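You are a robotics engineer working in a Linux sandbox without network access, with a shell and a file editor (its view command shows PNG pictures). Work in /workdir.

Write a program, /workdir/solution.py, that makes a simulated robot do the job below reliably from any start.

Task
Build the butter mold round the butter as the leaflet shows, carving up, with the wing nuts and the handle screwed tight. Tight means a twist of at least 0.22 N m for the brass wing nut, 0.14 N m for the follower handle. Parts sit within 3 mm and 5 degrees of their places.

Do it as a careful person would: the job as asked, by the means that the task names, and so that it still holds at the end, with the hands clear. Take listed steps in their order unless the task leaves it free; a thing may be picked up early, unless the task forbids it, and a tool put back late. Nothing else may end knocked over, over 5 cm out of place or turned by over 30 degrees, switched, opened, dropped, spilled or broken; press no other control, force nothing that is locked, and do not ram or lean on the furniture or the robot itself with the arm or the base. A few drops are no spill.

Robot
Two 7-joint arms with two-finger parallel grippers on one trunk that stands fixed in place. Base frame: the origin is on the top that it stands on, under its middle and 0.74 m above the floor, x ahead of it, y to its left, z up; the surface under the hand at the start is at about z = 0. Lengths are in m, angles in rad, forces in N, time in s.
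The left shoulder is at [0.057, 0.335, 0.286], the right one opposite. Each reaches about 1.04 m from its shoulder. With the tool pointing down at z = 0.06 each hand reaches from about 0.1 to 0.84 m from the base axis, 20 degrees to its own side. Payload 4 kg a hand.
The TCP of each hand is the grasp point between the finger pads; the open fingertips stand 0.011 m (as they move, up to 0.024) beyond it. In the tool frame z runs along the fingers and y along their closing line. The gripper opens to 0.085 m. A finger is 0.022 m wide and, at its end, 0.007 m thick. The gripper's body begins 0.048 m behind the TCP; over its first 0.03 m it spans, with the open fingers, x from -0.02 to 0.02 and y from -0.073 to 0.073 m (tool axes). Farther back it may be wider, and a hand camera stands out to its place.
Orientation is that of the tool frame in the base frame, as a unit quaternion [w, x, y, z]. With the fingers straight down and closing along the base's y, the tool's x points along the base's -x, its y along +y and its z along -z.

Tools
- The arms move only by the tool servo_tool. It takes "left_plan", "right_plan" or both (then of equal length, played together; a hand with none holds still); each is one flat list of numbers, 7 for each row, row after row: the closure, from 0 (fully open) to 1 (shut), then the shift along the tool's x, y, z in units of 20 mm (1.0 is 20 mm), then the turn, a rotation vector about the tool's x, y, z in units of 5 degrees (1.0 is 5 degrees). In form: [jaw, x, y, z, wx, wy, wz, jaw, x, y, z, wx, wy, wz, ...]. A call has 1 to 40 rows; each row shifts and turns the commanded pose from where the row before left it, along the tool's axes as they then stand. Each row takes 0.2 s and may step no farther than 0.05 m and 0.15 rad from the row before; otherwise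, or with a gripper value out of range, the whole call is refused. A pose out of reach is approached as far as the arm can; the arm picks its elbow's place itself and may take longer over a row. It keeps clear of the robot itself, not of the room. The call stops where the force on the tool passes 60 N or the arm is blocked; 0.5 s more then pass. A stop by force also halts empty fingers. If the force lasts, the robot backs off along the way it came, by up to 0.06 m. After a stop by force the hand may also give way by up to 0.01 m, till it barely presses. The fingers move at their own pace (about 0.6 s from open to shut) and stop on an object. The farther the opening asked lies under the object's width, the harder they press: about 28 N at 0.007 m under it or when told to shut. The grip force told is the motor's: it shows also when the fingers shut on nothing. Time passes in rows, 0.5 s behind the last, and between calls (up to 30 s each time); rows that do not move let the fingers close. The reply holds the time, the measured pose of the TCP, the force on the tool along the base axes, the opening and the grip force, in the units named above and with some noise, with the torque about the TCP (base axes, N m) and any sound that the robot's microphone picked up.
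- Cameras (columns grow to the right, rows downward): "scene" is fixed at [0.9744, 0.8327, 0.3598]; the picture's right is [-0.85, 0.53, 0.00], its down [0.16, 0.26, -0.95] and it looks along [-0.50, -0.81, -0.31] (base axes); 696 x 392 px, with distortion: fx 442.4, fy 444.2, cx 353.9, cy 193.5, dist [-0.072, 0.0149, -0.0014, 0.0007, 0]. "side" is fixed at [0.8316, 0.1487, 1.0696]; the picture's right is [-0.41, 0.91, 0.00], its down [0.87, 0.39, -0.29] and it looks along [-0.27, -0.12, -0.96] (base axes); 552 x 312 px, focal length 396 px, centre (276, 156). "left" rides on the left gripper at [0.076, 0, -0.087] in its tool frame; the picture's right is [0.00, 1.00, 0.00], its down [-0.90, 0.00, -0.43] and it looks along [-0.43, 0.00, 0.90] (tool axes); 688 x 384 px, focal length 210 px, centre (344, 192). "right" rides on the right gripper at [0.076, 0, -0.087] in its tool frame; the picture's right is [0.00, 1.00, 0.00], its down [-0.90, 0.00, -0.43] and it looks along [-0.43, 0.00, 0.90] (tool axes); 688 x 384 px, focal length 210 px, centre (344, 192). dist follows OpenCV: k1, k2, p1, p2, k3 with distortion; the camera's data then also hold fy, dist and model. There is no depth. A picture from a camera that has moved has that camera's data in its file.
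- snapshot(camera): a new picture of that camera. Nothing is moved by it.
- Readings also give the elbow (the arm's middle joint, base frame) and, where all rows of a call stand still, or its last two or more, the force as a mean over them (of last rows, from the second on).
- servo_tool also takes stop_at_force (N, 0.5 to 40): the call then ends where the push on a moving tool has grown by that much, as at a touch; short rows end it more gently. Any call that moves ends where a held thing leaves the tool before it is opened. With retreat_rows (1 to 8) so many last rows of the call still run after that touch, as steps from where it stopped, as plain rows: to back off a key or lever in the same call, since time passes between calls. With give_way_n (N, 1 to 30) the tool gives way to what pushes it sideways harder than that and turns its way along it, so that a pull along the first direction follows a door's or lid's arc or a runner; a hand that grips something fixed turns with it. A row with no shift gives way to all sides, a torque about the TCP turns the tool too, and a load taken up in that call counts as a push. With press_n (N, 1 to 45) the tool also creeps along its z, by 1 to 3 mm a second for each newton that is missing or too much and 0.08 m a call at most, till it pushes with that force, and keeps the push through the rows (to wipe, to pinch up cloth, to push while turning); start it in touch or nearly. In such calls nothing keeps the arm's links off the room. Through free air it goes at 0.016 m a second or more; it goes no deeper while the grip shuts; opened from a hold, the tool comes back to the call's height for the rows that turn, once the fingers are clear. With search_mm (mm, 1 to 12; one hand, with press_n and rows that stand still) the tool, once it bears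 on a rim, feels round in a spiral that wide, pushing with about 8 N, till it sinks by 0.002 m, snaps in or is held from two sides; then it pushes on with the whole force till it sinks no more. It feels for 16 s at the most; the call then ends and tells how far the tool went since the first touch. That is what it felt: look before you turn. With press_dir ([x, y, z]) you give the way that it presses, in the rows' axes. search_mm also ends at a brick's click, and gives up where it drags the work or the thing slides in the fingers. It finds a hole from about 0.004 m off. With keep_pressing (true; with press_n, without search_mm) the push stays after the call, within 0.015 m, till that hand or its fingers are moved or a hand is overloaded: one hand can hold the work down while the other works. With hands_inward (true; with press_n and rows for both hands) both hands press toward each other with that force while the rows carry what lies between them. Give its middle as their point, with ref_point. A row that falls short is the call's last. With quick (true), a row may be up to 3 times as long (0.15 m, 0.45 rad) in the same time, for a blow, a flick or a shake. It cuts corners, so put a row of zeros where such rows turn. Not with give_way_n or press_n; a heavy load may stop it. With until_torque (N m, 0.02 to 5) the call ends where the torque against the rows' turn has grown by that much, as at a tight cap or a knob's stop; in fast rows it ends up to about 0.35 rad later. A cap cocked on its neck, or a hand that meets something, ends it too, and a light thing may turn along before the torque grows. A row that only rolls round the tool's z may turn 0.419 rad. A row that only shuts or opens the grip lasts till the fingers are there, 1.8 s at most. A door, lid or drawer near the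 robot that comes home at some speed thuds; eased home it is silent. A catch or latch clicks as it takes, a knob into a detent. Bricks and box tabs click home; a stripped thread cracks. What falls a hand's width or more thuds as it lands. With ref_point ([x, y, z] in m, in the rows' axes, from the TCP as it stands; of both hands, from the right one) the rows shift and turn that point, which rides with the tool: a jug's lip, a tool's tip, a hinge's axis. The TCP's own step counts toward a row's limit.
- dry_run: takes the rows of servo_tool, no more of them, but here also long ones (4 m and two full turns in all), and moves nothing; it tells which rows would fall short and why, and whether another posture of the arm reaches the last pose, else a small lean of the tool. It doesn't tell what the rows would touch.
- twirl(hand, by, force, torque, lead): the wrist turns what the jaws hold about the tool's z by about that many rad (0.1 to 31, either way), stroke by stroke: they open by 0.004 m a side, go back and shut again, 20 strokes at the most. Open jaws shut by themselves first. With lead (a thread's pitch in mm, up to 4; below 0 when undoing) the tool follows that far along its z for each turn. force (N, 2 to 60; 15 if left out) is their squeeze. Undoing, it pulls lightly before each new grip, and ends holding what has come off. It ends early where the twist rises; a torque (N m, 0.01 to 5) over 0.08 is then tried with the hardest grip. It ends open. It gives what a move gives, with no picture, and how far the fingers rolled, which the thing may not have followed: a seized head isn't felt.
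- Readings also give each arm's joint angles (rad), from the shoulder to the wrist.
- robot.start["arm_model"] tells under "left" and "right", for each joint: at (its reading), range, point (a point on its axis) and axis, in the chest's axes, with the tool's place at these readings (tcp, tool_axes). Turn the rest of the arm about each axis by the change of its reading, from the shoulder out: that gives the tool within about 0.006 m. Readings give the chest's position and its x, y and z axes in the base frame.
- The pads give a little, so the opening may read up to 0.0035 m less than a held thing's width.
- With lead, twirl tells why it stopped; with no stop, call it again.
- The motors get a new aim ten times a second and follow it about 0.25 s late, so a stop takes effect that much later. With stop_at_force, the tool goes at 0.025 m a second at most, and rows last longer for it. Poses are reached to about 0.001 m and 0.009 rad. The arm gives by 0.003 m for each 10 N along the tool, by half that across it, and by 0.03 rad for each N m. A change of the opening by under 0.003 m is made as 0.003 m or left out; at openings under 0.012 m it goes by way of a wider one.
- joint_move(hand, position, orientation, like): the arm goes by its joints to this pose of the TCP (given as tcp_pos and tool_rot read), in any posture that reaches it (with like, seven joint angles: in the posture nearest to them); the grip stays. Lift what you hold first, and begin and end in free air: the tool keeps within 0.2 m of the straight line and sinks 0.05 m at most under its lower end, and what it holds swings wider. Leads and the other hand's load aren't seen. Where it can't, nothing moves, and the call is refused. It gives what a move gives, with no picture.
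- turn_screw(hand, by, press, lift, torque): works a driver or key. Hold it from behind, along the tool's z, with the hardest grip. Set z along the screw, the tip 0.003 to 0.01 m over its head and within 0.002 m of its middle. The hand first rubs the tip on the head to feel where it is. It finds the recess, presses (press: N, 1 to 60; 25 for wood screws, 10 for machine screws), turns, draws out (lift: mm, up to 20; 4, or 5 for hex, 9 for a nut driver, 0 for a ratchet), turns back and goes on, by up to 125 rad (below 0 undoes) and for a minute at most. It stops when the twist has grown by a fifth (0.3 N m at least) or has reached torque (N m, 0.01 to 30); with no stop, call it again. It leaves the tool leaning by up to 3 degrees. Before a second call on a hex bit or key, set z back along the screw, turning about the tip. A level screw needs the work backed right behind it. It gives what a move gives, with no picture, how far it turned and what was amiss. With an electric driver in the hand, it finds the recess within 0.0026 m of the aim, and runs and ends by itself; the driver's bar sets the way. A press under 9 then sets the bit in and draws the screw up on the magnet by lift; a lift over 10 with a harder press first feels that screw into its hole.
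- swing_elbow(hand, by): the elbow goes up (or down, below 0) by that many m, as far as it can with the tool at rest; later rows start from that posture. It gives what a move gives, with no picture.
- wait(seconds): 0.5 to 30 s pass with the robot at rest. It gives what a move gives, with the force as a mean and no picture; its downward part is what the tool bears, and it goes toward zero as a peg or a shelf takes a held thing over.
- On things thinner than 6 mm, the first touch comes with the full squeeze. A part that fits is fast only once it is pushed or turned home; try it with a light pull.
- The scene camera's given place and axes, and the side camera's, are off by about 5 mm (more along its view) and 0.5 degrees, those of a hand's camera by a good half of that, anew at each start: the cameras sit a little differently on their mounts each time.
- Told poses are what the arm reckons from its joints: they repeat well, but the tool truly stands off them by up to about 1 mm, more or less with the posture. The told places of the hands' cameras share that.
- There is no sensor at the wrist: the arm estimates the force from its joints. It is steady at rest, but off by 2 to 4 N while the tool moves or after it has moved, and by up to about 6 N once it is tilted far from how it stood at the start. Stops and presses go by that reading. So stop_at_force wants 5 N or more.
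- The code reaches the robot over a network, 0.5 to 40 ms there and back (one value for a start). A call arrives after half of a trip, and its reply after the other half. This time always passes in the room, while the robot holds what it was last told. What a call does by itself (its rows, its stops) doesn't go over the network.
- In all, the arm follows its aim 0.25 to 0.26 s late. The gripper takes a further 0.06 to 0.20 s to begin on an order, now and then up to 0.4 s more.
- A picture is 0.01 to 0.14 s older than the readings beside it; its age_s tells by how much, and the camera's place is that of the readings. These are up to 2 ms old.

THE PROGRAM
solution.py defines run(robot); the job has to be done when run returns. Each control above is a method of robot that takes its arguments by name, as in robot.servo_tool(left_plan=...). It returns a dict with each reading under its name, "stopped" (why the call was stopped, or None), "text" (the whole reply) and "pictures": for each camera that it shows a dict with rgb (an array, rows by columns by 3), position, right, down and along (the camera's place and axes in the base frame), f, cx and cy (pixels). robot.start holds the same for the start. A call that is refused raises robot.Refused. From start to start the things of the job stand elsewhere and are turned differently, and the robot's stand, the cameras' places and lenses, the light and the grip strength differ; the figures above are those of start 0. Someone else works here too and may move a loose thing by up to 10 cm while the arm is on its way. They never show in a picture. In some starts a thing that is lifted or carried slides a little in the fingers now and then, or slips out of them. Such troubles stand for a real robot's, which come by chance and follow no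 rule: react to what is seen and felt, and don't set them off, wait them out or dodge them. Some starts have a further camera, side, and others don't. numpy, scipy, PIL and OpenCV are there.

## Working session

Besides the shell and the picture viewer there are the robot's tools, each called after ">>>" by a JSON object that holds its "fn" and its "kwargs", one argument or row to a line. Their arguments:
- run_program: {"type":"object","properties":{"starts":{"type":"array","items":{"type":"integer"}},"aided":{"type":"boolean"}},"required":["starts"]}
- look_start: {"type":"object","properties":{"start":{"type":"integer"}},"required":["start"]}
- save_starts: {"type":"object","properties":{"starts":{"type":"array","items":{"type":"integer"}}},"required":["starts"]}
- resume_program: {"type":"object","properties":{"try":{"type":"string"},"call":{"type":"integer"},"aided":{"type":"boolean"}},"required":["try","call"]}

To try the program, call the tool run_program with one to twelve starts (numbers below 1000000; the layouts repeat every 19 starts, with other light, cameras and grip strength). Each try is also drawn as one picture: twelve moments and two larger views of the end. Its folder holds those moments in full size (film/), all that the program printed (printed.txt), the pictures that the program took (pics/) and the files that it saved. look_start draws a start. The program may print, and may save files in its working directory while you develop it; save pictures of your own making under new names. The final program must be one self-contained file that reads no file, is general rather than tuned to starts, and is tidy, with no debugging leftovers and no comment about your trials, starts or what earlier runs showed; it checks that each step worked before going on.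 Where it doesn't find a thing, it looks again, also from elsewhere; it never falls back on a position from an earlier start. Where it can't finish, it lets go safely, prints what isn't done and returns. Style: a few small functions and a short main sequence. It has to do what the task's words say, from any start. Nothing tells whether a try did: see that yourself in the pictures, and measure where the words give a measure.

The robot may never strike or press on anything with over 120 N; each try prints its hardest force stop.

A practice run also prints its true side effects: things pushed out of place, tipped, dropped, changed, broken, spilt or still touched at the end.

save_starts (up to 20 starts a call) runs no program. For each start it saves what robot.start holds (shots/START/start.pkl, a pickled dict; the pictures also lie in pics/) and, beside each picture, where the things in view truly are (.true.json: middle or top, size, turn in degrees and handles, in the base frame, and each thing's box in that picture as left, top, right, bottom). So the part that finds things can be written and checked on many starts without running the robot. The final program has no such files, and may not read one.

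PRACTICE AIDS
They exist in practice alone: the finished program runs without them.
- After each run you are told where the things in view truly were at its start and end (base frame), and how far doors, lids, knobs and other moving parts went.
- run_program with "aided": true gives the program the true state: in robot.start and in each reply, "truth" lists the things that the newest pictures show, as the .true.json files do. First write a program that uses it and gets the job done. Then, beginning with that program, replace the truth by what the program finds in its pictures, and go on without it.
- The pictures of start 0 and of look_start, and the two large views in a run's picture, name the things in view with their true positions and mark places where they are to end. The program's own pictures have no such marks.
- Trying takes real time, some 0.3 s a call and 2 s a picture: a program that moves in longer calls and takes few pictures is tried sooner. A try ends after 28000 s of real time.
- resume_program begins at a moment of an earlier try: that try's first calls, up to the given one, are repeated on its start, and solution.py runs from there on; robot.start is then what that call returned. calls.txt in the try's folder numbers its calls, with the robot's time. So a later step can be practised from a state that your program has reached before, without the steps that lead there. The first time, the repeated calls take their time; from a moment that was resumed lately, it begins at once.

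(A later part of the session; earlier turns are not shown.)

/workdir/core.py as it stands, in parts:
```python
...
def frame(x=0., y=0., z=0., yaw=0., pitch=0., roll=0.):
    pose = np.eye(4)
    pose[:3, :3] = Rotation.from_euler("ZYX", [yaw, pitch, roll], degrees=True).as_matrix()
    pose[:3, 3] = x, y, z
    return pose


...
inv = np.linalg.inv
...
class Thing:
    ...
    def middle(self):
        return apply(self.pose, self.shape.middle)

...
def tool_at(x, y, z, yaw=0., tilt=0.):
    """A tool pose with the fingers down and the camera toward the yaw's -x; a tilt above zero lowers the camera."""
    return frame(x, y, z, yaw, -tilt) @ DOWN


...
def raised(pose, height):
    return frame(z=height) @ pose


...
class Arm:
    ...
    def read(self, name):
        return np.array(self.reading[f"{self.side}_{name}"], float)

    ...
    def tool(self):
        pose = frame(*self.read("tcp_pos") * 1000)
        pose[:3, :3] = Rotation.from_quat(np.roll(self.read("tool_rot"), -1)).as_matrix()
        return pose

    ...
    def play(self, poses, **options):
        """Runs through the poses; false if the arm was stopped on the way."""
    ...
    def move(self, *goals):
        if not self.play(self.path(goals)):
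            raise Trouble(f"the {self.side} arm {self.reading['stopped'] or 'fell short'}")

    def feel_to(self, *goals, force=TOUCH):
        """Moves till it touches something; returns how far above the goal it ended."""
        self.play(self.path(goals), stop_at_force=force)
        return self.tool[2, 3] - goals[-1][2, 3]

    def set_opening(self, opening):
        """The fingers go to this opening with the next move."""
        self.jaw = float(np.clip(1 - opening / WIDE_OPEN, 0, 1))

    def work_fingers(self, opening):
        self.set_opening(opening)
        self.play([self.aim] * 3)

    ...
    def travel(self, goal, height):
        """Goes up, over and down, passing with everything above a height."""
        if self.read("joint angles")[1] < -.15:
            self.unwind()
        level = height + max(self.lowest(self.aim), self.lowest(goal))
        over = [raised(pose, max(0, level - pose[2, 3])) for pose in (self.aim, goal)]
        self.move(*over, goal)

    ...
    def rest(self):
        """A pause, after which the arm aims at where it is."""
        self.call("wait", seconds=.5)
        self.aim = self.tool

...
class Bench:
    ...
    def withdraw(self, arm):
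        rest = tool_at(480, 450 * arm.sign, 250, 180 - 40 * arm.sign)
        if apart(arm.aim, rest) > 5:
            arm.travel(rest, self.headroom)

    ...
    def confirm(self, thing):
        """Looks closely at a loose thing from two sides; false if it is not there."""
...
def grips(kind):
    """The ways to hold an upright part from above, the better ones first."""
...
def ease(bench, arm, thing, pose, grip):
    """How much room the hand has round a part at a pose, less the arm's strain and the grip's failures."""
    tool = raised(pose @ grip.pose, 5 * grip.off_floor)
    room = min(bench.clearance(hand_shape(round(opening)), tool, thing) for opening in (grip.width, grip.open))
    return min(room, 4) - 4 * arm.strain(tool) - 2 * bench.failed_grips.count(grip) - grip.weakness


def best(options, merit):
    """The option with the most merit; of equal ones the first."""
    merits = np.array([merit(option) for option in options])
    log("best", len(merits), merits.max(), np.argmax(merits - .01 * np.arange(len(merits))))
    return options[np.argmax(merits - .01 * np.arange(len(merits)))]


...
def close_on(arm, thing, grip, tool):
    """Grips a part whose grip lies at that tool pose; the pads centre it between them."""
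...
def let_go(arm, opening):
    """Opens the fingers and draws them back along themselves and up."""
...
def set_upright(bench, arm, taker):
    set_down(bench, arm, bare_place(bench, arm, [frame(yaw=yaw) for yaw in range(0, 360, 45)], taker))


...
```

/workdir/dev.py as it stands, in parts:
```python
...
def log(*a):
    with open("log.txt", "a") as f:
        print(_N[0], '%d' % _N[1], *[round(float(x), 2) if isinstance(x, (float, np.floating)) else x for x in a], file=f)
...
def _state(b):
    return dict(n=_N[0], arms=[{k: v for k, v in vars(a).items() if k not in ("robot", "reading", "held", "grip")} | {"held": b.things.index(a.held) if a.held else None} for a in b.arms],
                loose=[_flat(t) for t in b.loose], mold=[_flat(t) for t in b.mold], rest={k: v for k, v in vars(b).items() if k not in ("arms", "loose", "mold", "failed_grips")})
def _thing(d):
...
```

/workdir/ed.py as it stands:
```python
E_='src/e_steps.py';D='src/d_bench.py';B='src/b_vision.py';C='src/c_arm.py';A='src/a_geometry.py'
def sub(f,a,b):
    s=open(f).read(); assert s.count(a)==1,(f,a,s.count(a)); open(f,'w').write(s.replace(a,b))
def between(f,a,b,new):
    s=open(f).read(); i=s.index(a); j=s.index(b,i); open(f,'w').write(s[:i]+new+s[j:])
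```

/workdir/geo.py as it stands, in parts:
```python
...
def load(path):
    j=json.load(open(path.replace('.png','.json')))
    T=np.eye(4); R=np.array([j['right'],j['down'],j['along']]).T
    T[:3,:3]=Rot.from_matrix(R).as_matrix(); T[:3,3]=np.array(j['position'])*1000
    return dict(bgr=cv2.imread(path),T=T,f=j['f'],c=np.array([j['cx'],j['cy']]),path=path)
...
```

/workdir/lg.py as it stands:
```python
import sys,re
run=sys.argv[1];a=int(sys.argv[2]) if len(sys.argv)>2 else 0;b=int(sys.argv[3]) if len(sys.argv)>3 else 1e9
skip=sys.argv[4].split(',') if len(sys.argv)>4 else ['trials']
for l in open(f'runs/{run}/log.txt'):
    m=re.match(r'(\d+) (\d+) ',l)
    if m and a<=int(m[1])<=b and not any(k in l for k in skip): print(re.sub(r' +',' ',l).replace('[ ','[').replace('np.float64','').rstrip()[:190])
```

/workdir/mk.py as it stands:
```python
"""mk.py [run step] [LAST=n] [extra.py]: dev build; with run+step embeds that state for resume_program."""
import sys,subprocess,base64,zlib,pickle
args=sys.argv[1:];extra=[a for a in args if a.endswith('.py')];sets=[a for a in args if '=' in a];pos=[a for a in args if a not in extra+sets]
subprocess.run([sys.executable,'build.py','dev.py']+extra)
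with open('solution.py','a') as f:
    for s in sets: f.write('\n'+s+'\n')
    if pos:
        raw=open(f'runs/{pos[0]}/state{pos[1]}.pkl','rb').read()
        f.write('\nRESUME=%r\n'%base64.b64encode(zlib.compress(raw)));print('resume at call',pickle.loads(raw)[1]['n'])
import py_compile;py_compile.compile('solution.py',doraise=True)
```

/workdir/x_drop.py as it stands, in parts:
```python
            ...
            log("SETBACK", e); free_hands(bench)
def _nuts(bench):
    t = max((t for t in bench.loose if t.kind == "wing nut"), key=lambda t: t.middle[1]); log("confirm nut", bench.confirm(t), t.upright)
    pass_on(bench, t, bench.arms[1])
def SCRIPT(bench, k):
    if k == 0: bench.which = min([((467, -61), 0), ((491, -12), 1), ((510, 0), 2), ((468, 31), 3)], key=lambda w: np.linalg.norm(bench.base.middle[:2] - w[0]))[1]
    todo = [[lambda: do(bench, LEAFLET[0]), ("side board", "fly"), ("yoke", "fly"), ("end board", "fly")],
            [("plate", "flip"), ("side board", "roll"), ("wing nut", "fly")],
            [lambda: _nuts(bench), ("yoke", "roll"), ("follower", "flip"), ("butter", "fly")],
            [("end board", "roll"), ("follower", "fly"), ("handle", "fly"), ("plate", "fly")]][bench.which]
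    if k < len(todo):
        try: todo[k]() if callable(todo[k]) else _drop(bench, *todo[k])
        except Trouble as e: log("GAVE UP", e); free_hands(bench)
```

View /workdir/runs/035_start141/film.png

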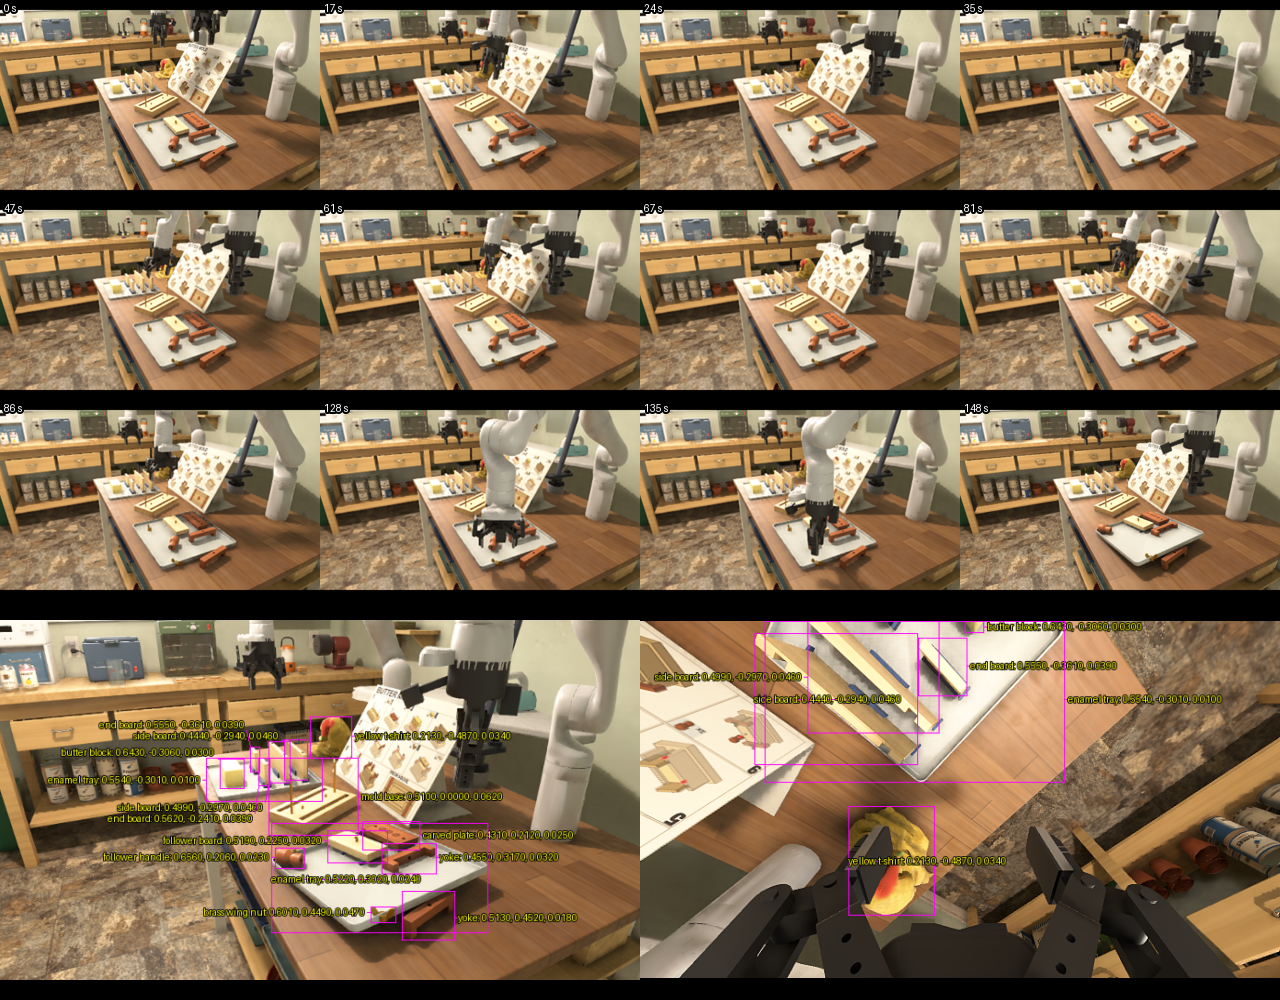

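```bash
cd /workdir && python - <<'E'
from ed import *
sub('dev.py','if k not in ("arms", "loose", "mold", "failed_grips")','if k not in ("arms", "loose", "mold", "failed_grips", "lost", "in_work")')
between('x_drop.py','def _nuts','def SCRIPT','''def _tr(arm, tag):
    arm.robot.snapshot(camera=arm.side); arm.robot.snapshot(camera="scene")
    T = [(t["name"][:6], [round(c * 1000) for c in t["centre"]], t["yaw"], t["tilt"]) for t in _T[0] if ("nut" in t["name"] and t["centre"][1] > .33) or ("tray" in t["name"] and t["centre"][1] > 0)]
    log("TR", tag, T, arm.tool[:3, 3], arm.read("force"), arm.read("torque"), arm.opening)
    z = {t[0]: t[1][2] for t in T}
    return z.get("brass ", 0) - 15 - 2 * (z.get("enamel", 8) - 8) > 10
def _nuts(bench):
    t = max((t for t in bench.loose if t.kind == "wing nut"), key=lambda t: t.middle[1]); log("confirm nut", bench.confirm(t), t.upright)
    arm, other = bench.arms; grip = best(grips(t.kind), lambda g: ease(bench, arm, t, t.pose, g)); tool = t.pose @ grip.pose
    arm.set_opening(grip.open); arm.travel(raised(tool, 30), bench.headroom); arm.feel_to(tool); arm.work_fingers(0); close_on(arm, t, grip, tool)
    def shake(z, a, n, **k): arm.play([raised(tool, z) @ frame(yaw=a * s) for s in (1, 1, 0, -1, -1, 0) * n], **k)
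    def go():
        arm.move(tool @ frame(yaw=8)); arm.rest(); _tr(arm, "twist"); arm.move(tool)
        for z in (4, 8, 14):
            shake(z, 6, 5)
            if _tr(arm, f"shake {z}"): return True
        pivot = frame(*t.middle)
        for z in (14,):
            arm.play([raised(pivot @ frame(roll=7 * s) @ inv(pivot) @ tool, z) for s in (1, 2, 2, 1, 0, -1, -2, -2, -1, 0) * 2])
            if _tr(arm, f"rock {z}"): return True
        arm.move(tool); _tr(arm, "down")
        other.set_opening(0); other.travel(tool_at(600, 165, 60, 225, 0), 200); other.feel_to(tool_at(600, 165, 20, 225))
        other.play([other.aim] * 3, press_n=35, keep_pressing=True); log("press", other.reading["stopped"], other.tool[:3, 3], other.read("force"))
        for z in (4, 9, 16):
            arm.play([raised(tool, z) @ frame(yaw=12 * s) for s in (1, 2, 3, 2, 1, 0, -1, -2, -3, -2, -1, 0) * 2])
            if _tr(arm, f"held {z}"): return True
    ok = go(); log("FREE", ok)
    other.rest(); other.move(raised(other.aim, 80)); bench.withdraw(other); arm.rest()
    if ok and arm.gripping: arm.move(raised(arm.aim, 40)); set_upright(bench, arm, arm)
    else: arm.move(tool); let_go(arm, 20)
''')
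E
python mk.py x_drop.py; python -c "
import json,glob
j=json.load(open(sorted(glob.glob('shots/*/pics/*scene.true.json')+glob.glob('shots/*/*scene.true.json'))[0]));print(str(j)[:600])"
```

```text
1879 lines
{'time_s': 0.0, 'things': [{'name': 'mold base', 'centre': [0.466, -0.01, 0.062], 'size': [0.21, 0.112, 0.124], 'yaw': -111.0, 'tilt': 0, 'foot_top_z': [0.0, 0.124], 'box': [324, 153, 388, 230]}, {'name': 'carved plate', 'centre': [0.435, 0.225, 0.018], 'size': [0.119, 0.056, 0.012], 'yaw': 90.0, 'tilt': 0, 'foot_top_z': [0.012, 0.024], 'box': [399, 220, 461, 252]}, {'name': 'butter block', 'centre': [0.617, -0.376, 0.03], 'size': [0.11, 0.052, 0.052], 'yaw': -109.0, 'tilt': 0, 'foot_top_z': [0.004, 0.056], 'box': [232, 161, 252, 188]}, {'name': 'side board', 'centre': [0.435, -0.298, 0.046], 
```

>>> {"fn": "run_program", "kwargs": {
  "starts": [157,158,141,129],
  "aided": true
}}

```text
start 157: the program ran to its end; ended at 598 s after 270 calls; force stops 0; side effects: none; picture: runs/036_start157/film.png
truly, at the start (base frame, m): mold base middle [0.467, -0.061, 0.062], turned 79.0 degrees; carved plate middle [0.435, 0.175, 0.018], turned 90.0 degrees; butter block middle [0.625, -0.35, 0.03], turned 90.0 degrees; side board middle [0.425, -0.35, 0.046], turned 90.0 degrees; end board middle [0.54, -0.41, 0.039], turned 90.0 degrees; yoke middle [0.48, 0.343, 0.018], turned -152.0 degrees; side board middle [0.48, -0.35, 0.046], turned 90.0 degrees; end board middle [0.54, -0.29, 0.039], turned 90.0 degrees; yoke middle [0.573, 0.391, 0.018], turned -165.0 degrees; follower board middle [0.53, 0.175, 0.025], turned 90.0 degrees; brass wing nut middle [0.63, 0.145, 0.014], turned 90.0 degrees; brass wing nut middle [0.63, 0.215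, 0.014], turned 90.0 degrees; follower handle middle [0.599, 0.271, 0.019], turned 100.0 degrees; enamel tray middle [0.535, -0.35, 0.01], turned 90.0 degrees; butter mold leaflet middle [0.246, -0.047, 0.133], turned 86.0 degrees; enamel tray middle [0.535, 0.23, 0.008], turned 90.0 degrees
truly, at the end (base frame, m): mold base middle [0.467, -0.061, 0.062], turned 79.0 degrees; carved plate middle [0.467, -0.061, 0.036], turned -101.0 degrees; butter block middle [0.625, -0.35, 0.03], turned 90.0 degrees; side board middle [0.425, -0.351, 0.046], turned 90.0 degrees; end board middle [0.54, -0.41, 0.039], turned 90.0 degrees; yoke middle [0.442, 0.11, 0.018], turned 180.0 degrees; side board middle [0.477, -0.277, 0.022], turned 96.0 degrees; end board middle [0.499, 0.32, 0.039], turned 180.0 degrees; yoke middle [0.573, 0.391, 0.018], turned -165.0 degrees; follower board middle [0.531, 0.176, 0.025], turned 89.0 degrees; brass wing nut middle [0.63, 0.145, 0.014], turned 90.0 degrees; brass wing nut middle [0.63, 0.215, 0.014], turned 90.0 degrees; follower handle middle [0.603, 0.273, 0.019], turned 32.0 degrees; enamel tray middle [0.535, -0.35, 0.01], turned 90.0 degrees; enamel tray middle [0.535, 0.23, 0.008], turned 90.0 degrees; yellow t-shirt middle [0.213, -0.536, 0.034], its own corners (two of the hem, then the upper outer ends) [[0.213, -0.467, 0.002], [0.213, -0.524, 0.001], [0.12, -0.565, 0.001], [0.295, -0.477, 0.005]], the middle of its top edge [0.208, -0.627, 0.002], 21% lying open
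solution.py:1429: UserWarning: Gimbal lock detected. Setting third angle to zero since it is not possible to uniquely determine all angles.
  turn_upright(bench, thing)
[]

start 158: the program ran to its end; ended at 764 s after 350 calls; force stops 0; side effects: none; picture: runs/036_start158/film.png
truly, at the start (base frame, m): mold base middle [0.491, -0.012, 0.062], turned 44.0 degrees; carved plate middle [0.45, 0.215, 0.018], turned 92.0 degrees; butter block middle [0.638, -0.26, 0.03], turned -76.0 degrees; side board middle [0.433, -0.296, 0.046], turned 89.0 degrees; end board middle [0.547, -0.357, 0.039], turned 89.0 degrees; yoke middle [0.486, 0.323, 0.02], turned 92.0 degrees; side board middle [0.488, -0.296, 0.046], turned 89.0 degrees; end board middle [0.548, -0.237, 0.039], turned 89.0 degrees; yoke middle [0.478, 0.448, 0.016], turned 99.0 degrees; follower board middle [0.545, 0.218, 0.025], turned 92.0 degrees; brass wing nut middle [0.646, 0.192, 0.014], turned 92.0 degrees; brass wing nut middle [0.597, 0.247, 0.012], turned 78.0 degrees; follower handle middle [0.639, 0.39, 0.019], turned 165.0 degrees; enamel tray middle [0.548, 0.273, 0.008], turned 92.0 degrees; butter mold leaflet middle [0.23, 0.006, 0.133], turned 99.0 degrees; enamel tray middle [0.543, -0.297, 0.01], turned 89.0 degrees
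truly, at the end (base frame, m): 
[]

start 141: the program ran to its end; ended at 638 s after 286 calls; force stops 0; side effects: none; picture: runs/036_start141/film.png
truly, at the start (base frame, m): mold base middle [0.51, 0.0, 0.062], turned 27.0 degrees; carved plate middle [0.435, 0.225, 0.018], turned 90.0 degrees; butter block middle [0.643, -0.306, 0.03], turned 87.0 degrees; side board middle [0.444, -0.294, 0.046], turned 87.0 degrees; end board middle [0.555, -0.361, 0.039], turned 87.0 degrees; yoke middle [0.475, 0.332, 0.02], turned 90.0 degrees; side board middle [0.499, -0.297, 0.046], turned 87.0 degrees; end board middle [0.562, -0.241, 0.039], turned 87.0 degrees; yoke middle [0.516, 0.449, 0.016], turned -77.0 degrees; follower board middle [0.53, 0.225, 0.025], turned 90.0 degrees; brass wing nut middle [0.63, 0.195, 0.014], turned 90.0 degrees; brass wing nut middle [0.631, 0.418, 0.015], turned -45.0 degrees; follower handle middle [0.595, 0.33, 0.019], turned 48.0 degrees; butter mold leaflet middle [0.245, -0.04, 0.133], turned 88.0 degrees; enamel tray middle [0.554, -0.301, 0.01], turned 87.0 degrees; enamel tray middle [0.535, 0.28, 0.008], turned 90.0 degrees
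truly, at the end (base frame, m): mold base middle [0.509, 0.0, 0.062], turned 27.0 degrees; carved plate middle [0.433, 0.224, 0.018], turned 90.0 degrees; butter block middle [0.602, -0.088, 0.026], turned 119.0 degrees; side board middle [0.444, -0.295, 0.046], turned 87.0 degrees; end board middle [0.555, -0.362, 0.039], turned 87.0 degrees; yoke middle [0.652, 0.022, 0.028], turned -153.0 degrees; side board middle [0.499, -0.298, 0.046], turned 87.0 degrees; end board middle [0.562, -0.242, 0.039], turned 87.0 degrees; yoke middle [0.516, 0.454, 0.016], turned -83.0 degrees; follower board middle [0.65, 0.024, 0.049], turned 94.0 degrees; brass wing nut middle [0.628, 0.196, 0.014], turned 91.0 degrees; brass wing nut middle [0.627, 0.419, 0.015], turned -45.0 degrees; follower handle middle [0.586, 0.329, 0.019], turned 122.0 degrees; enamel tray middle [0.554, -0.302, 0.01], turned 87.0 degrees; enamel tray middle [0.532, 0.28, 0.008], turned 90.0 degrees; yellow t-shirt middle [0.213, -0.487, 0.034], its own corners (two of the hem, then the upper outer ends) [[0.213, -0.417, 0.002], [0.213, -0.474, 0.001], [0.119, -0.515, 0.001], [0.295, -0.427, 0.005]], the middle of its top edge [0.208, -0.578, 0.002], 21% lying open
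[]

start 129: the program ran to its end; ended at 359 s after 159 calls; force stops 0; side effects: mold end on the floor; picture: runs/036_start129/film.png
truly, at the start (base frame, m): mold base middle [0.468, 0.031, 0.062], turned 57.0 degrees; carved plate middle [0.385, 0.275, 0.018], turned 90.0 degrees; butter block middle [0.575, -0.31, 0.03], turned 110.0 degrees; side board middle [0.375, -0.25, 0.046], turned 90.0 degrees; end board middle [0.49, -0.31, 0.039], turned 90.0 degrees; yoke middle [0.425, 0.382, 0.02], turned 90.0 degrees; side board middle [0.43, -0.25, 0.046], turned 90.0 degrees; end board middle [0.49, -0.19, 0.039], turned 90.0 degrees; yoke middle [0.425, 0.432, 0.02], turned 90.0 degrees; follower board middle [0.48, 0.275, 0.025], turned 90.0 degrees; brass wing nut middle [0.58, 0.245, 0.014], turned 90.0 degrees; brass wing nut middle [0.582, 0.356, 0.012], turned 69.0 degrees; follower handle middle [0.514, 0.505, 0.015], turned 79.0 degrees; enamel tray middle [0.485, 0.33, 0.008], turned 90.0 degrees; enamel tray middle [0.485, -0.25, 0.01], turned 90.0 degrees; butter mold leaflet middle [0.186, -0.018, 0.133], turned 85.0 degrees
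truly, at the end (base frame, m): mold base middle [0.468, 0.031, 0.062], turned 57.0 degrees; carved plate middle [0.385, 0.275, 0.018], turned 90.0 degrees; butter block middle [0.575, -0.31, 0.03], turned 110.0 degrees; side board middle [0.375, -0.25, 0.046], turned 90.0 degrees; end board middle [0.49, -0.31, 0.039], turned 90.0 degrees; yoke middle [0.425, 0.382, 0.02], turned 90.0 degrees; side board middle [0.43, -0.25, 0.046], turned 90.0 degrees; end board middle [0.901, 0.036, -0.734], turned -148.0 degrees; yoke middle [0.425, 0.432, 0.02], turned 90.0 degrees; follower board middle [0.479, 0.184, 0.033], turned 92.0 degrees; brass wing nut middle [0.58, 0.245, 0.014], turned 90.0 degrees; brass wing nut middle [0.581, 0.353, 0.011], turned 69.0 degrees; follower handle middle [0.514, 0.505, 0.015], turned 79.0 degrees; enamel tray middle [0.485, 0.33, 0.008], turned 90.0 degrees; enamel tray middle [0.485, -0.25, 0.01], turned 90.0 degrees; yellow t-shirt middle [0.163, -0.436, 0.034], its own corners (two of the hem, then the upper outer ends) [[0.163, -0.367, 0.002], [0.163, -0.424, 0.001], [0.07, -0.465, 0.001], [0.245, -0.377, 0.005]], the middle of its top edge [0.158, -0.527, 0.002], 21% lying open
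[]
```

```bash
cd /workdir; for s in 157 158; do echo == $s; python lg.py 036_start$s 52 2000 'trials, top ,best,held ' | cut -c1-170; done
```

```text
== 157
57 128 found plate 0.98 [434.9 175.35 18.36] 90.0 0.01
57 128 confirm [434.9 175.35 11.83 0.01 0.01 90. ] 0.97
57 128 fetch plate 3.98
60 134 pick plate [434.63 175.31 11.91 -0.01 0.03 89.95] [-0.03 0.27 0.08 0. 0.02 -0.06] 0.85
62 137 pick gap -0.6 [-0.22 -0.01 0.6 -0.09 0.27 0.27]
63 139 width 55.9 39.9
67 148 mold [-0.03 -0.19 -0.21 0.01 0.02 -0.02] 0.91
70 154 mold [0.37 0. -0.16 0. -0. 0.02] 0.98
74 159 lowered -0.27 1.77 [0.3 1.3 3.5]
78 163 mold [0.21 0.14 -0.01 0. 0. -0.02] 0.99
78 163 sits plate [0.31 -0.21 0.04 -0. 0.01 0.06] 0.92
78 163 STEP 2
85 178 found side board 0.84 [479.9 -349.6 45.83] 90.01 0.09
85 178 confirm [479.94 -349.55 3.95 0.01 -0.1 90.01] 0.84
88 186 pick side board [480.02 -349.51 3.96 0.01 -0.1 89.98] [0.03 -0.08 0.01 -0. 0.01 -0.03] 0.76
90 190 pick gap -0.85 [0.18 -0.08 0.85 -0.3 -0.01 -0.18]
91 191 width 11.9 27.4
97 198 DROPPED side board fly [497.56 -130.13 180.16]
112 218 mold [-0.4 0.17 0.21 -0. -0. 0.02] 0.91
112 218 found side board 0.39 [372.63 -91.34 87.01] 152.11 80.33
112 218 found side board 0.33 [391.14 13.51 93.49] -46.5 67.73
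112 218 found side board 0.21 [473.82 -184.11 96.14] 63.2 93.27
118 259 found side board 0.2 [373.28 -91.34 85.72] -28.37 81.42
118 259 confirm [365.21 -132.08 79.45 -77.54 -38.68 -61.6 ] 0.26
144 293 mold [0.31 0.18 -0.25 0. 0. 0.11] 0.82
144 293 found tray 0.68 [534.91 234.04 7.04] 179.96 0.1
144 293 found tray 0.52 [535.25 -345.17 7.1 ] -179.92 0.0
144 293 found follower 0.74 [529.47 175.54 24.63] 90.06 0.06
144 293 found follower 0.36 [627.21 -345.3 19.18] 90.02 0.01
144 293 found follower 0.34 [457.48 -245.82 17.43] 92.75 0.05
144 293 found side board 0.77 [425.26 -349.99 45.22] 90.2 0.07
144 293 found end board 0.58 [540.26 -409.98 38.18] 90.15 0.02
144 293 found end board 0.55 [539.96 -289.56 38.34] 90.38 0.06
144 293 found end board 0.32 [413.26 -346.34 37.1 ] 89.48 0.01
144 293 found yoke 0.85 [479.56 343.96 17.82] 117.71 1.96
144 293 found yoke 0.78 [572.63 391.43 18.38] 105.23 1.3
144 293 found handle 0.94 [603.22 272.72 18.63] 12.46 82.46
144 293 found handle 0.26 [494.72 317.8 16.48] 35.85 77.52
144 293 found handle 0.23 [562.8 417.94 17.01] -161.6 85.26
144 293 found butter 0.68 [625.24 -349.54 30.09] 90.64 0.05
144 293 found butter 0.45 [533.54 178.97 20.41] 90.04 0.03
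144 293 found wing nut 0.58 [629.66 215.47 13.26] 90.04 0.0
144 293 found wing nut 0.53 [629.63 145.53 13.38] 90.43 0.0
144 293 found wing nut 0.31 [611.12 -305.75 8.09] 44.67 117.52
144 293 found wing nut 0.31 [339.69 99.79 13.91] 70.0 0.0
144 293 found side board 0.33 [518.38 610.8 55.86] 0.09 0.25
144 293 found yoke 0.78 [572.63 391.43 18.38] 105.23 1.3
150 333 found side board 0.81 [424.8 -350.09 45.73] 90.21 0.11
150 333 confirm [424.83 -350.02 3.99 0.05 -0.11 90.2 ] 0.81
150 333 fetch side board 4
150 333 RECOVERED side board [424.8 -350.09 45.99]
150 333 STEP 3
157 345 found yoke 0.9 [479.55 343.67 18.25] 117.6 1.99
157 345 confirm [479.71 343.14 2.26 -1.79 1.58 117.58] 0.9
160 351 pick yoke [479.66 343.08 2.29 -2.28 2. 117.66] [-0.03 0.08 0.03 0.08 0.53 0.08] 0.91
162 355 pick gap -0.05 [-0.23 0.42 0.04 0.07 0.01 0.1 ]
163 357 width 18.1 29.0
169 365 DROPPED yoke fly [497.32 10.44 157.13]
184 387 mold [-0.23 -0.3 0.43 -0. 0. -0.17] 0.92
184 387 found yoke 0.85 [441.64 110.89 17.82] 90.16 1.78
190 429 found yoke 0.83 [441.68 110.58 18.26] 90.05 1.91
190 429 confirm [441.52 111.08 2.27 1.9 -0.95 90.05] 0.83
190 429 fetch yoke 4
190 429 RECOVERED yoke [441.68 110.58 18.26]
190 429 STEP 4
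197 443 found end board 0.71 [539.69 -289.61 38.93] 89.94 0.03
197 443 confirm [539.69 -289.59 3.84 0.03 -0.02 89.94] 0.71
200 447 pick end board [540. -289.87 3.75 0.04 -0.03 89.95] [-0.28 -0.31 -0.09 0. -0.01 0.01] 0.79
202 451 pick gap 0.5 [-0.31 0.38 -0.5 -0.27 0.01 -0.28]
203 452 width 64.5 31.8
209 459 DROPPED end board fly [496.72 -130.27 172.55]
224 480 mold [-0.13 -0. -0.15 -0. -0. 0.05] 0.89
224 480 found end board 0.91 [542.07 -168.13 21.22] 21.82 90.09
224 480 found end board 0.46 [480.91 -218.43 16.66] -174.4 82.54
224 480 found end board 0.3 [359.91 -113.03 51.82] -120.98 52.75
230 521 found end board 0.91 [541.94 -168.72 21.72] 22.08 90.79
230 521 confirm [529.06 -136.18 22.83 81.18 40.86 -8.01] 0.88
230 521 fetch end board -34.69
230 521 turn -1.35 65.0 [-0. 14.55 45.5 -90. -90. 0. ] 12.0 [-0. 0. 76.2 0. 0. 0. ] [553. -175.82 34.57 -68.41 0.79 -31.84]
233 531 pick end board [529.28 -136.57 21.07 80.46 40.38 -7.29] [0.98 -1.46 0.46 -0.93 -0.09 0.55] 0.9
235 534 pick gap 1.06 [-0.08 -0.14 -1.15 -0.01 -0.03 0.07]
236 537 width 64.5 32.4
246 558 width 11.9 40.8
254 570 set down at 0.0 [500. 320. 4. 0. 0. 180.] [500. 320. 80.2 180. 0. 0. ] (array([298.71, 326.82, 630.6 ]), (105.04058559074008), (39.89694577267634), (-1.9392967711
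258 578 down gap 2.16 [-0.15 0.61 -0.25 1.85 0.23 0.7 -0.23] [0.3 0.37 0.63]
267 592 found end board 0.96 [498.54 320.23 38.63] -179.8 0.16
267 592 confirm [498.6 320.31 3.89 0.16 0.2 -179.8 ] 0.94
267 592 fetch end board 4
267 592 RECOVERED end board [498.54 320.23 38.89]
267 592 STEP 5
267 592 STEP 6
267 592 STEP 7
267 592 STEP 8
267 592 STEP 9
== 158
57 130 found plate 0.94 [450.69 214.88 18.38] 92.12 0.06
57 130 confirm [450.68 214.87 11.9 -0.03 0.07 92.12] 0.94
60 138 pick plate [450.67 214.86 11.75 -0. 0.04 92.03] [-0.02 0.01 -0.15 -0. -0.03 -0.09] 0.94
62 141 pick gap -0.23 [-0.46 -0.22 -0.13 0.24 -0.06 -0.22]
63 143 width 55.9 35.0
70 157 DROPPED plate flip [650.99 -3.53 70.35]
96 191 mold [-0.25 -0.13 0.37 0.01 0. -0.12] 0.91
96 191 found tray 0.71 [548.75 276.23 7.29] 2.09 0.12
96 191 found tray 0.47 [539.99 -293.95 7.83] 179.37 0.17
96 191 found plate 0.85 [650.1 45.64 6.16] 86.57 0.08
96 191 found plate 0.23 [545.12 217.64 22.08] 92.05 0.01
96 191 found follower 0.87 [545.44 217.6 24.96] 92.09 0.03
96 191 found follower 0.34 [642.32 -270.7 22.1 ] 104.09 0.02
96 191 found side board 0.89 [432.66 -296.18 45.96] 89.46 0.02
96 191 found side board 0.82 [487.79 -296.78 46.31] 89.42 0.04
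96 191 found end board 0.69 [548.55 -237.44 39.34] 89.63 0.05
96 191 found end board 0.62 [547.29 -357.03 39.14] 89.43 0.03
96 191 found end board 0.34 [661.49 -200.09 43.15] 89.4 0.03
96 191 found yoke 0.93 [486.58 322.68 19.81] 2.08 0.4
96 191 found yoke 0.85 [478.31 446.73 16.15] 9.0 1.65
96 191 found handle 0.87 [640.39 394.14 19.3 ] 77.84 82.03
96 191 found handle 0.33 [451.3 317.74 18.15] -94.83 90.63
96 191 found handle 0.28 [639.41 84.66 15.49] 171.89 87.57
96 191 found butter 0.68 [638.38 -260.16 31.57] 103.92 0.01
96 191 found butter 0.51 [537.91 220.23 25.79] 92.05 0.01
96 191 found wing nut 0.67 [598.31 249.53 10.68] 77.79 87.33
96 191 found wing nut 0.65 [646.91 191.02 13.09] 92.24 0.0
96 191 found wing nut 0.34 [644.14 -213.3 9.08] -22.28 118.05
96 191 found wing nut 0.3 [614.58 -220.11 9.67] 45.98 88.2
96 191 found plate 0.85 [650.1 45.64 6.16] 86.57 0.08
96 191 found yoke 0.85 [478.31 446.73 16.15] 9.0 1.65
103 233 found plate 0.95 [649.95 45.99 6.49] 86.56 0.02
103 233 confirm [649.95 45.99 11.85 -123.39 131.02 -0.01] 0.95
103 233 fetch plate -341.13
103 233 turn 1.1 56.0 [-58.91 0. -12.69 -0. 45. 180. ] 56.0 [-8.32 0. 25.48 180. 25. 0. ] [653.47 104.8 24.55 -93.46 -44.99 0.03]
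106 241 pick plate [650.12 45.08 9.96 122.51 -128.8 -3.75] [0.9 -0.23 1.89 -3.29 -0.04 -0.57] 0.73
108 245 pick gap -0.4 [0.1 -1.06 0.56 0.35 -0.09 -0.25]
109 247 width 56.4 35.8
111 251 SETBACK the left arm fell short
116 258 lowered -0.01 3.1 [-4.1 0.9 5.9]
125 278 found plate 0.95 [649.09 45.71 5.98] 86.15 0.01
125 278 confirm [649.09 45.71 11.84 122.93 -131.47 0.01] 0.94
125 278 fetch plate -341.15
125 278 turn 1.07 56.0 [-58.91 0. -12.69 -0. 45. 180. ] 56.0 [-8.32 0. 25.48 180. 25. 0. ] [653.04 104.5 24.52 -93.85 -45.01 0. ]
128 286 pick plate [649.72 45.21 9.51 121.69 -129.36 -4.51] [0.46 -0.66 2.33 -3.72 -0.29 -0.34] 0.69
130 290 pick gap 0.03 [-0.38 -0.62 0.39 -0.29 0.03 -0.09]
131 292 width 56.7 35.5
133 296 SETBACK the left arm fell short
138 303 lowered -0.1 2.93 [-0.5 1.4 1.3]
151 324 found plate 0.95 [649.05 45.02 5.92] 85.33 0.03
151 324 confirm [649.05 45.02 11.86 121.97 -132.34 0.03] 0.94
151 324 fetch plate -341.13
151 324 turn 1.08 56.0 [-58.91 0. -12.69 -0. 45. 180. ] 56.0 [-8.32 0. 25.48 180. 25. 0. ] [653.85 103.75 24.52 -94.66 -45.03 -0.01]
154 333 pick plate [649.35 44.88 11.78 -122.84 131.17 -0.64] [0.12 -0.31 0.08 0.5 0.03 -0.91] 0.57
156 336 pick gap -0.2 [0.17 0.39 0.12 0.31 0.23 0.12]
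157 338 width 55.9 34.8
159 343 SETBACK the left arm fell short
163 349 lowered -0.4 1.6 [-2.4 0.4 4.8]
165 351 STEP 2
172 366 found side board 0.84 [487.91 -296.84 45.63] 89.42 0.04
172 366 confirm [487.9 -296.81 3.88 0.04 -0.02 89.42] 0.83
175 374 pick side board [487.57 -296.44 3.88 0.04 -0. 89.43] [0.37 0.33 -0.01 0.01 0.01 0.02] 0.88
177 378 pick gap 0.03 [0.41 -0.4 -0.03 -0.06 -0.05 0.08]
178 379 width 11.9 23.7
185 392 DROPPED side board roll [652.85 -0.63 51.93]
212 431 mold [-0.06 0.3 0.04 -0. -0. 0.17] 0.84
212 431 found tray 0.71 [548.73 276.43 7.19] 2.09 0.18
212 431 found tray 0.62 [539.57 -294.01 8.15] 179.42 0.12
212 431 found plate 0.4 [649.23 44.53 5.92] 85.59 0.03
212 431 found plate 0.23 [545.02 217.66 21.92] 92.07 0.02
212 431 found follower 0.82 [545.38 217.6 24.7 ] 92.06 0.04
212 431 found follower 0.38 [642.51 -270.56 21.67] 104.19 0.03
212 431 found side board 0.9 [432.78 -296.28 46.3 ] 89.45 0.0
212 431 found end board 0.68 [548.56 -237.39 39.38] 89.62 0.07
212 431 found end board 0.61 [547.36 -357.07 39.28] 89.45 0.04
212 431 found end board 0.35 [661.72 -200.52 42.93] 89.04 0.03
212 431 found end board 0.21 [339.42 -445.44 37.41] 86.03 0.0
212 431 found yoke 0.93 [486.58 322.69 19.38] 2.13 0.53
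212 431 found yoke 0.84 [478.29 446.95 15.71] 9.04 1.68
212 431 found handle 0.83 [640.4 394.45 19.3 ] 77.93 81.83
212 431 found handle 0.38 [518.58 321.84 20.5 ] 90.11 98.29
212 431 found handle 0.34 [451.85 319.47 19.8 ] -86.27 99.6
212 431 found butter 0.7 [638.4 -260.1 31.41] 104.05 0.03
212 431 found butter 0.48 [537.84 220.2 25.44] 92.1 0.02
212 431 found wing nut 0.71 [598.73 248.89 10.14] 78.72 85.44
212 431 found wing nut 0.62 [646.91 190.97 12.66] 92.31 0.0
212 431 found wing nut 0.33 [644.24 -212.86 8.65] -20.61 118.24
212 431 found wing nut 0.21 [402.99 -425.59 10.06] 142.44 93.46
212 431 found plate 0.4 [649.23 44.53 5.92] 85.59 0.03
212 431 found side board 0.24 [567.6 -172.38 48.68] 177.18 0.02
212 431 found yoke 0.84 [478.29 446.95 15.71] 9.04 1.68
218 471 found side board 0.26 [569.75 -170.53 44.17] 179.53 0.01
218 471 confirm [569.75 -170.53 3.84 -0.01 -0.01 179.53] 0.37
245 511 mold [0.3 -0.07 -0.21 0.01 -0.01 0.03] 0.85
245 511 found tray 0.79 [548.64 272.07 6.9 ] 2.1 0.12
245 511 found tray 0.65 [543.4 -295.52 6.52] 179.31 0.32
245 511 found plate 0.4 [684.26 72.68 7.35] 176.44 0.01
245 511 found plate 0.29 [473.1 438.41 8.39] 2.08 0.01
245 511 found plate 0.26 [474.92 438.06 20.65] 2.09 0.02
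245 511 found follower 0.9 [545.67 217.55 24.38] 92.05 0.04
245 511 found follower 0.41 [644.14 -274.27 16.64] 104.03 0.0
245 511 found side board 0.87 [432.93 -296.66 46.02] 89.42 0.14
245 511 found side board 0.37 [660.84 611.8 45.58] 70.88 0.05
245 511 found end board 0.79 [547.2 -357.79 39.29] 89.31 0.1
245 511 found end board 0.75 [548.57 -237.44 39.5 ] 89.21 0.06
245 511 found end board 0.49 [433.51 -267.48 39.79] 89.12 0.02
245 511 found end board 0.27 [566.83 236.77 41.76] 92.31 0.07
245 511 found yoke 0.86 [486.59 323.04 19.24] 2.1 0.33
245 511 found yoke 0.84 [477.92 448.35 14.62] 8.88 0.83
245 511 found handle 0.86 [640.22 394.3 18.32] 77.47 83.46
245 511 found handle 0.4 [648.9 66.76 17.77] 83.34 81.23
245 511 found handle 0.35 [516.86 327.41 16.87] 85.63 89.22
245 511 found butter 0.81 [638.46 -260.86 30.64] 103.79 0.05
245 511 found butter 0.49 [549.33 213.75 31.9 ] 91.97 0.04
245 511 found wing nut 0.64 [598.18 249.65 10.75] 76.16 90.18
245 511 found wing nut 0.46 [646.52 191.38 13.52] 92.97 0.0
245 511 found wing nut 0.3 [614.23 -221.08 9.07] 57.19 90.71
245 511 found plate 0.4 [684.26 72.68 7.35] 176.44 0.01
245 511 found plate 0.29 [473.1 438.41 8.39] 2.08 0.01
245 511 found plate 0.26 [474.92 438.06 20.65] 2.09 0.02
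245 511 found side board 0.43 [606.89 676.57 45.88] -96.5 0.03
245 511 found side board 0.37 [660.84 611.8 45.58] 70.88 0.05
245 511 found yoke 0.84 [477.92 448.35 14.62] 8.88 0.83
245 511 found wing nut 0.46 [646.52 191.38 13.52] 92.97 0.0
245 511 found wing nut 0.22 [402.85 -422.67 11.79] 135.76 89.96
251 549 found side board 0.8 [432.63 -296.52 44.31] 89.44 0.06
251 549 confirm [432.66 -296.5 3.88 -0.01 -0.06 89.44] 0.81
251 549 fetch side board 4
251 549 RECOVERED side board [432.63 -296.52 45.88]
251 549 STEP 3
258 564 found wing nut 0.84 [646.42 191.45 13.47] 91.41 0.01
258 564 confirm [646.41 191.45 3.82 0.01 0. 91.41] 0.83
261 571 pick wing nut [646.67 191.51 3.81 0.01 0. 92.47] [0.06 -0.26 -0.02 0. -0. 1.06] 0.77
263 575 pick gap -0.3 [-0.48 -0.14 0.3 -0.15 0. 0.04]
264 576 width 4.1 32.4
270 585 DROPPED wing nut fly [521.75 57.33 148.4 ]
285 605 mold [0.28 0.08 0.04 -0.01 0. 0.08] 0.87
285 605 found wing nut 0.42 [667.53 116.71 22.15] 13.12 60.9
291 645 found wing nut 0.32 [666.74 113.34 11.71] 39.62 0.0
291 645 confirm [666.74 113.34 -0.18 0. 0. 39.62] 0.3
316 674 mold [-0.49 -0.04 -0.01 0. -0. -0.16] 0.85
316 674 found tray 0.72 [548.67 276.32 7.2 ] 2.11 0.15
316 674 found tray 0.5 [540.19 -293.94 7.55] 179.39 0.17
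316 674 found plate 0.33 [649.19 44.41 5.77] 85.68 0.01
316 674 found plate 0.23 [545. 217.59 21.81] 92.07 0.01
316 674 found follower 0.83 [545.38 217.52 24.57] 92.14 0.03
316 674 found follower 0.38 [642.64 -270.64 21.21] 104.09 0.03
316 674 found side board 0.9 [432.72 -296.33 45.75] 89.45 0.04
316 674 found end board 0.7 [548.62 -237.34 39.12] 89.59 0.09
316 674 found end board 0.61 [547.4 -357.02 38.95] 89.3 0.04
316 674 found yoke 0.92 [486.47 322.69 19.47] 2.05 0.54
316 674 found yoke 0.83 [478.2 446.88 15.75] 8.94 1.53
316 674 found handle 0.84 [640.26 394.48 19.56] 77.96 81.79
316 674 found handle 0.39 [518.62 321.77 20.93] 89.94 97.31
316 674 found handle 0.36 [638.66 83.43 15.88] 169.04 89.14
316 674 found butter 0.75 [638.52 -260.11 31.22] 104.0 0.07
316 674 found butter 0.48 [537.83 220.28 25.32] 92.07 0.02
316 674 found wing nut 0.69 [598.67 249.32 10.96] 77.71 83.53
316 674 found wing nut 0.52 [667.88 113.13 11.46] 53.31 85.34
316 674 found wing nut 0.39 [614.18 -220.11 10.02] 54.77 87.71
316 674 found wing nut 0.31 [634.31 -199.7 14.5 ] -165.05 0.0
316 674 found plate 0.33 [649.19 44.41 5.77] 85.68 0.01
316 674 found side board 0.23 [567.3 -171.63 49.89] 178.01 0.05
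316 674 found yoke 0.83 [478.2 446.88 15.75] 8.94 1.53
316 674 found wing nut 0.52 [667.88 113.13 11.46] 53.31 85.34
316 674 found wing nut 0.24 [403.04 -425.57 10.1 ] 143.27 93.55
316 674 found wing nut 0.23 [405.04 -167.93 10.74] 40.53 117.56
323 716 found wing nut 0.83 [597.89 249.77 11.58] 77.21 91.93
323 716 confirm [588.17 252.1 12.38 63.41 70.79 43.65] 0.83
323 716 fetch wing nut -142.77
326 722 pick wing nut [588.27 251.05 12.07 63.01 69.34 46.71] [-0.84 -0.62 0.34 -2.02 0.65 2.06] 0.82
328 726 pick gap -1.39 [0.07 -0.53 1.4 -0.05 -0.15 0. ]
330 728 width 34.8 34.8
334 732 set down at 0.0 [640. 200. 6.46 19.89 -2.62 -14.85] [642.65 209.9 26.3 75. 60. -0. ] (array([430.22, 528.79, 305.88]), (46.455846506102134), (80.9437296707319), (
338 743 down gap -0.08 [-0.53 1.66 -1.3 0.8 0.39 1.44 1.78] [0.42 0.55 0.25]
347 757 found wing nut 0.84 [644.69 200.48 14.3 ] 84.57 0.0
347 757 confirm [644.69 200.48 3.82 0. -0. 84.57] 0.83
347 757 fetch wing nut 4
347 757 RECOVERED wing nut [644.69 200.48 13.82]
347 757 STEP 4
347 757 STEP 5
347 757 STEP 6
347 757 STEP 7
347 757 STEP 8
347 757 STEP 9
```

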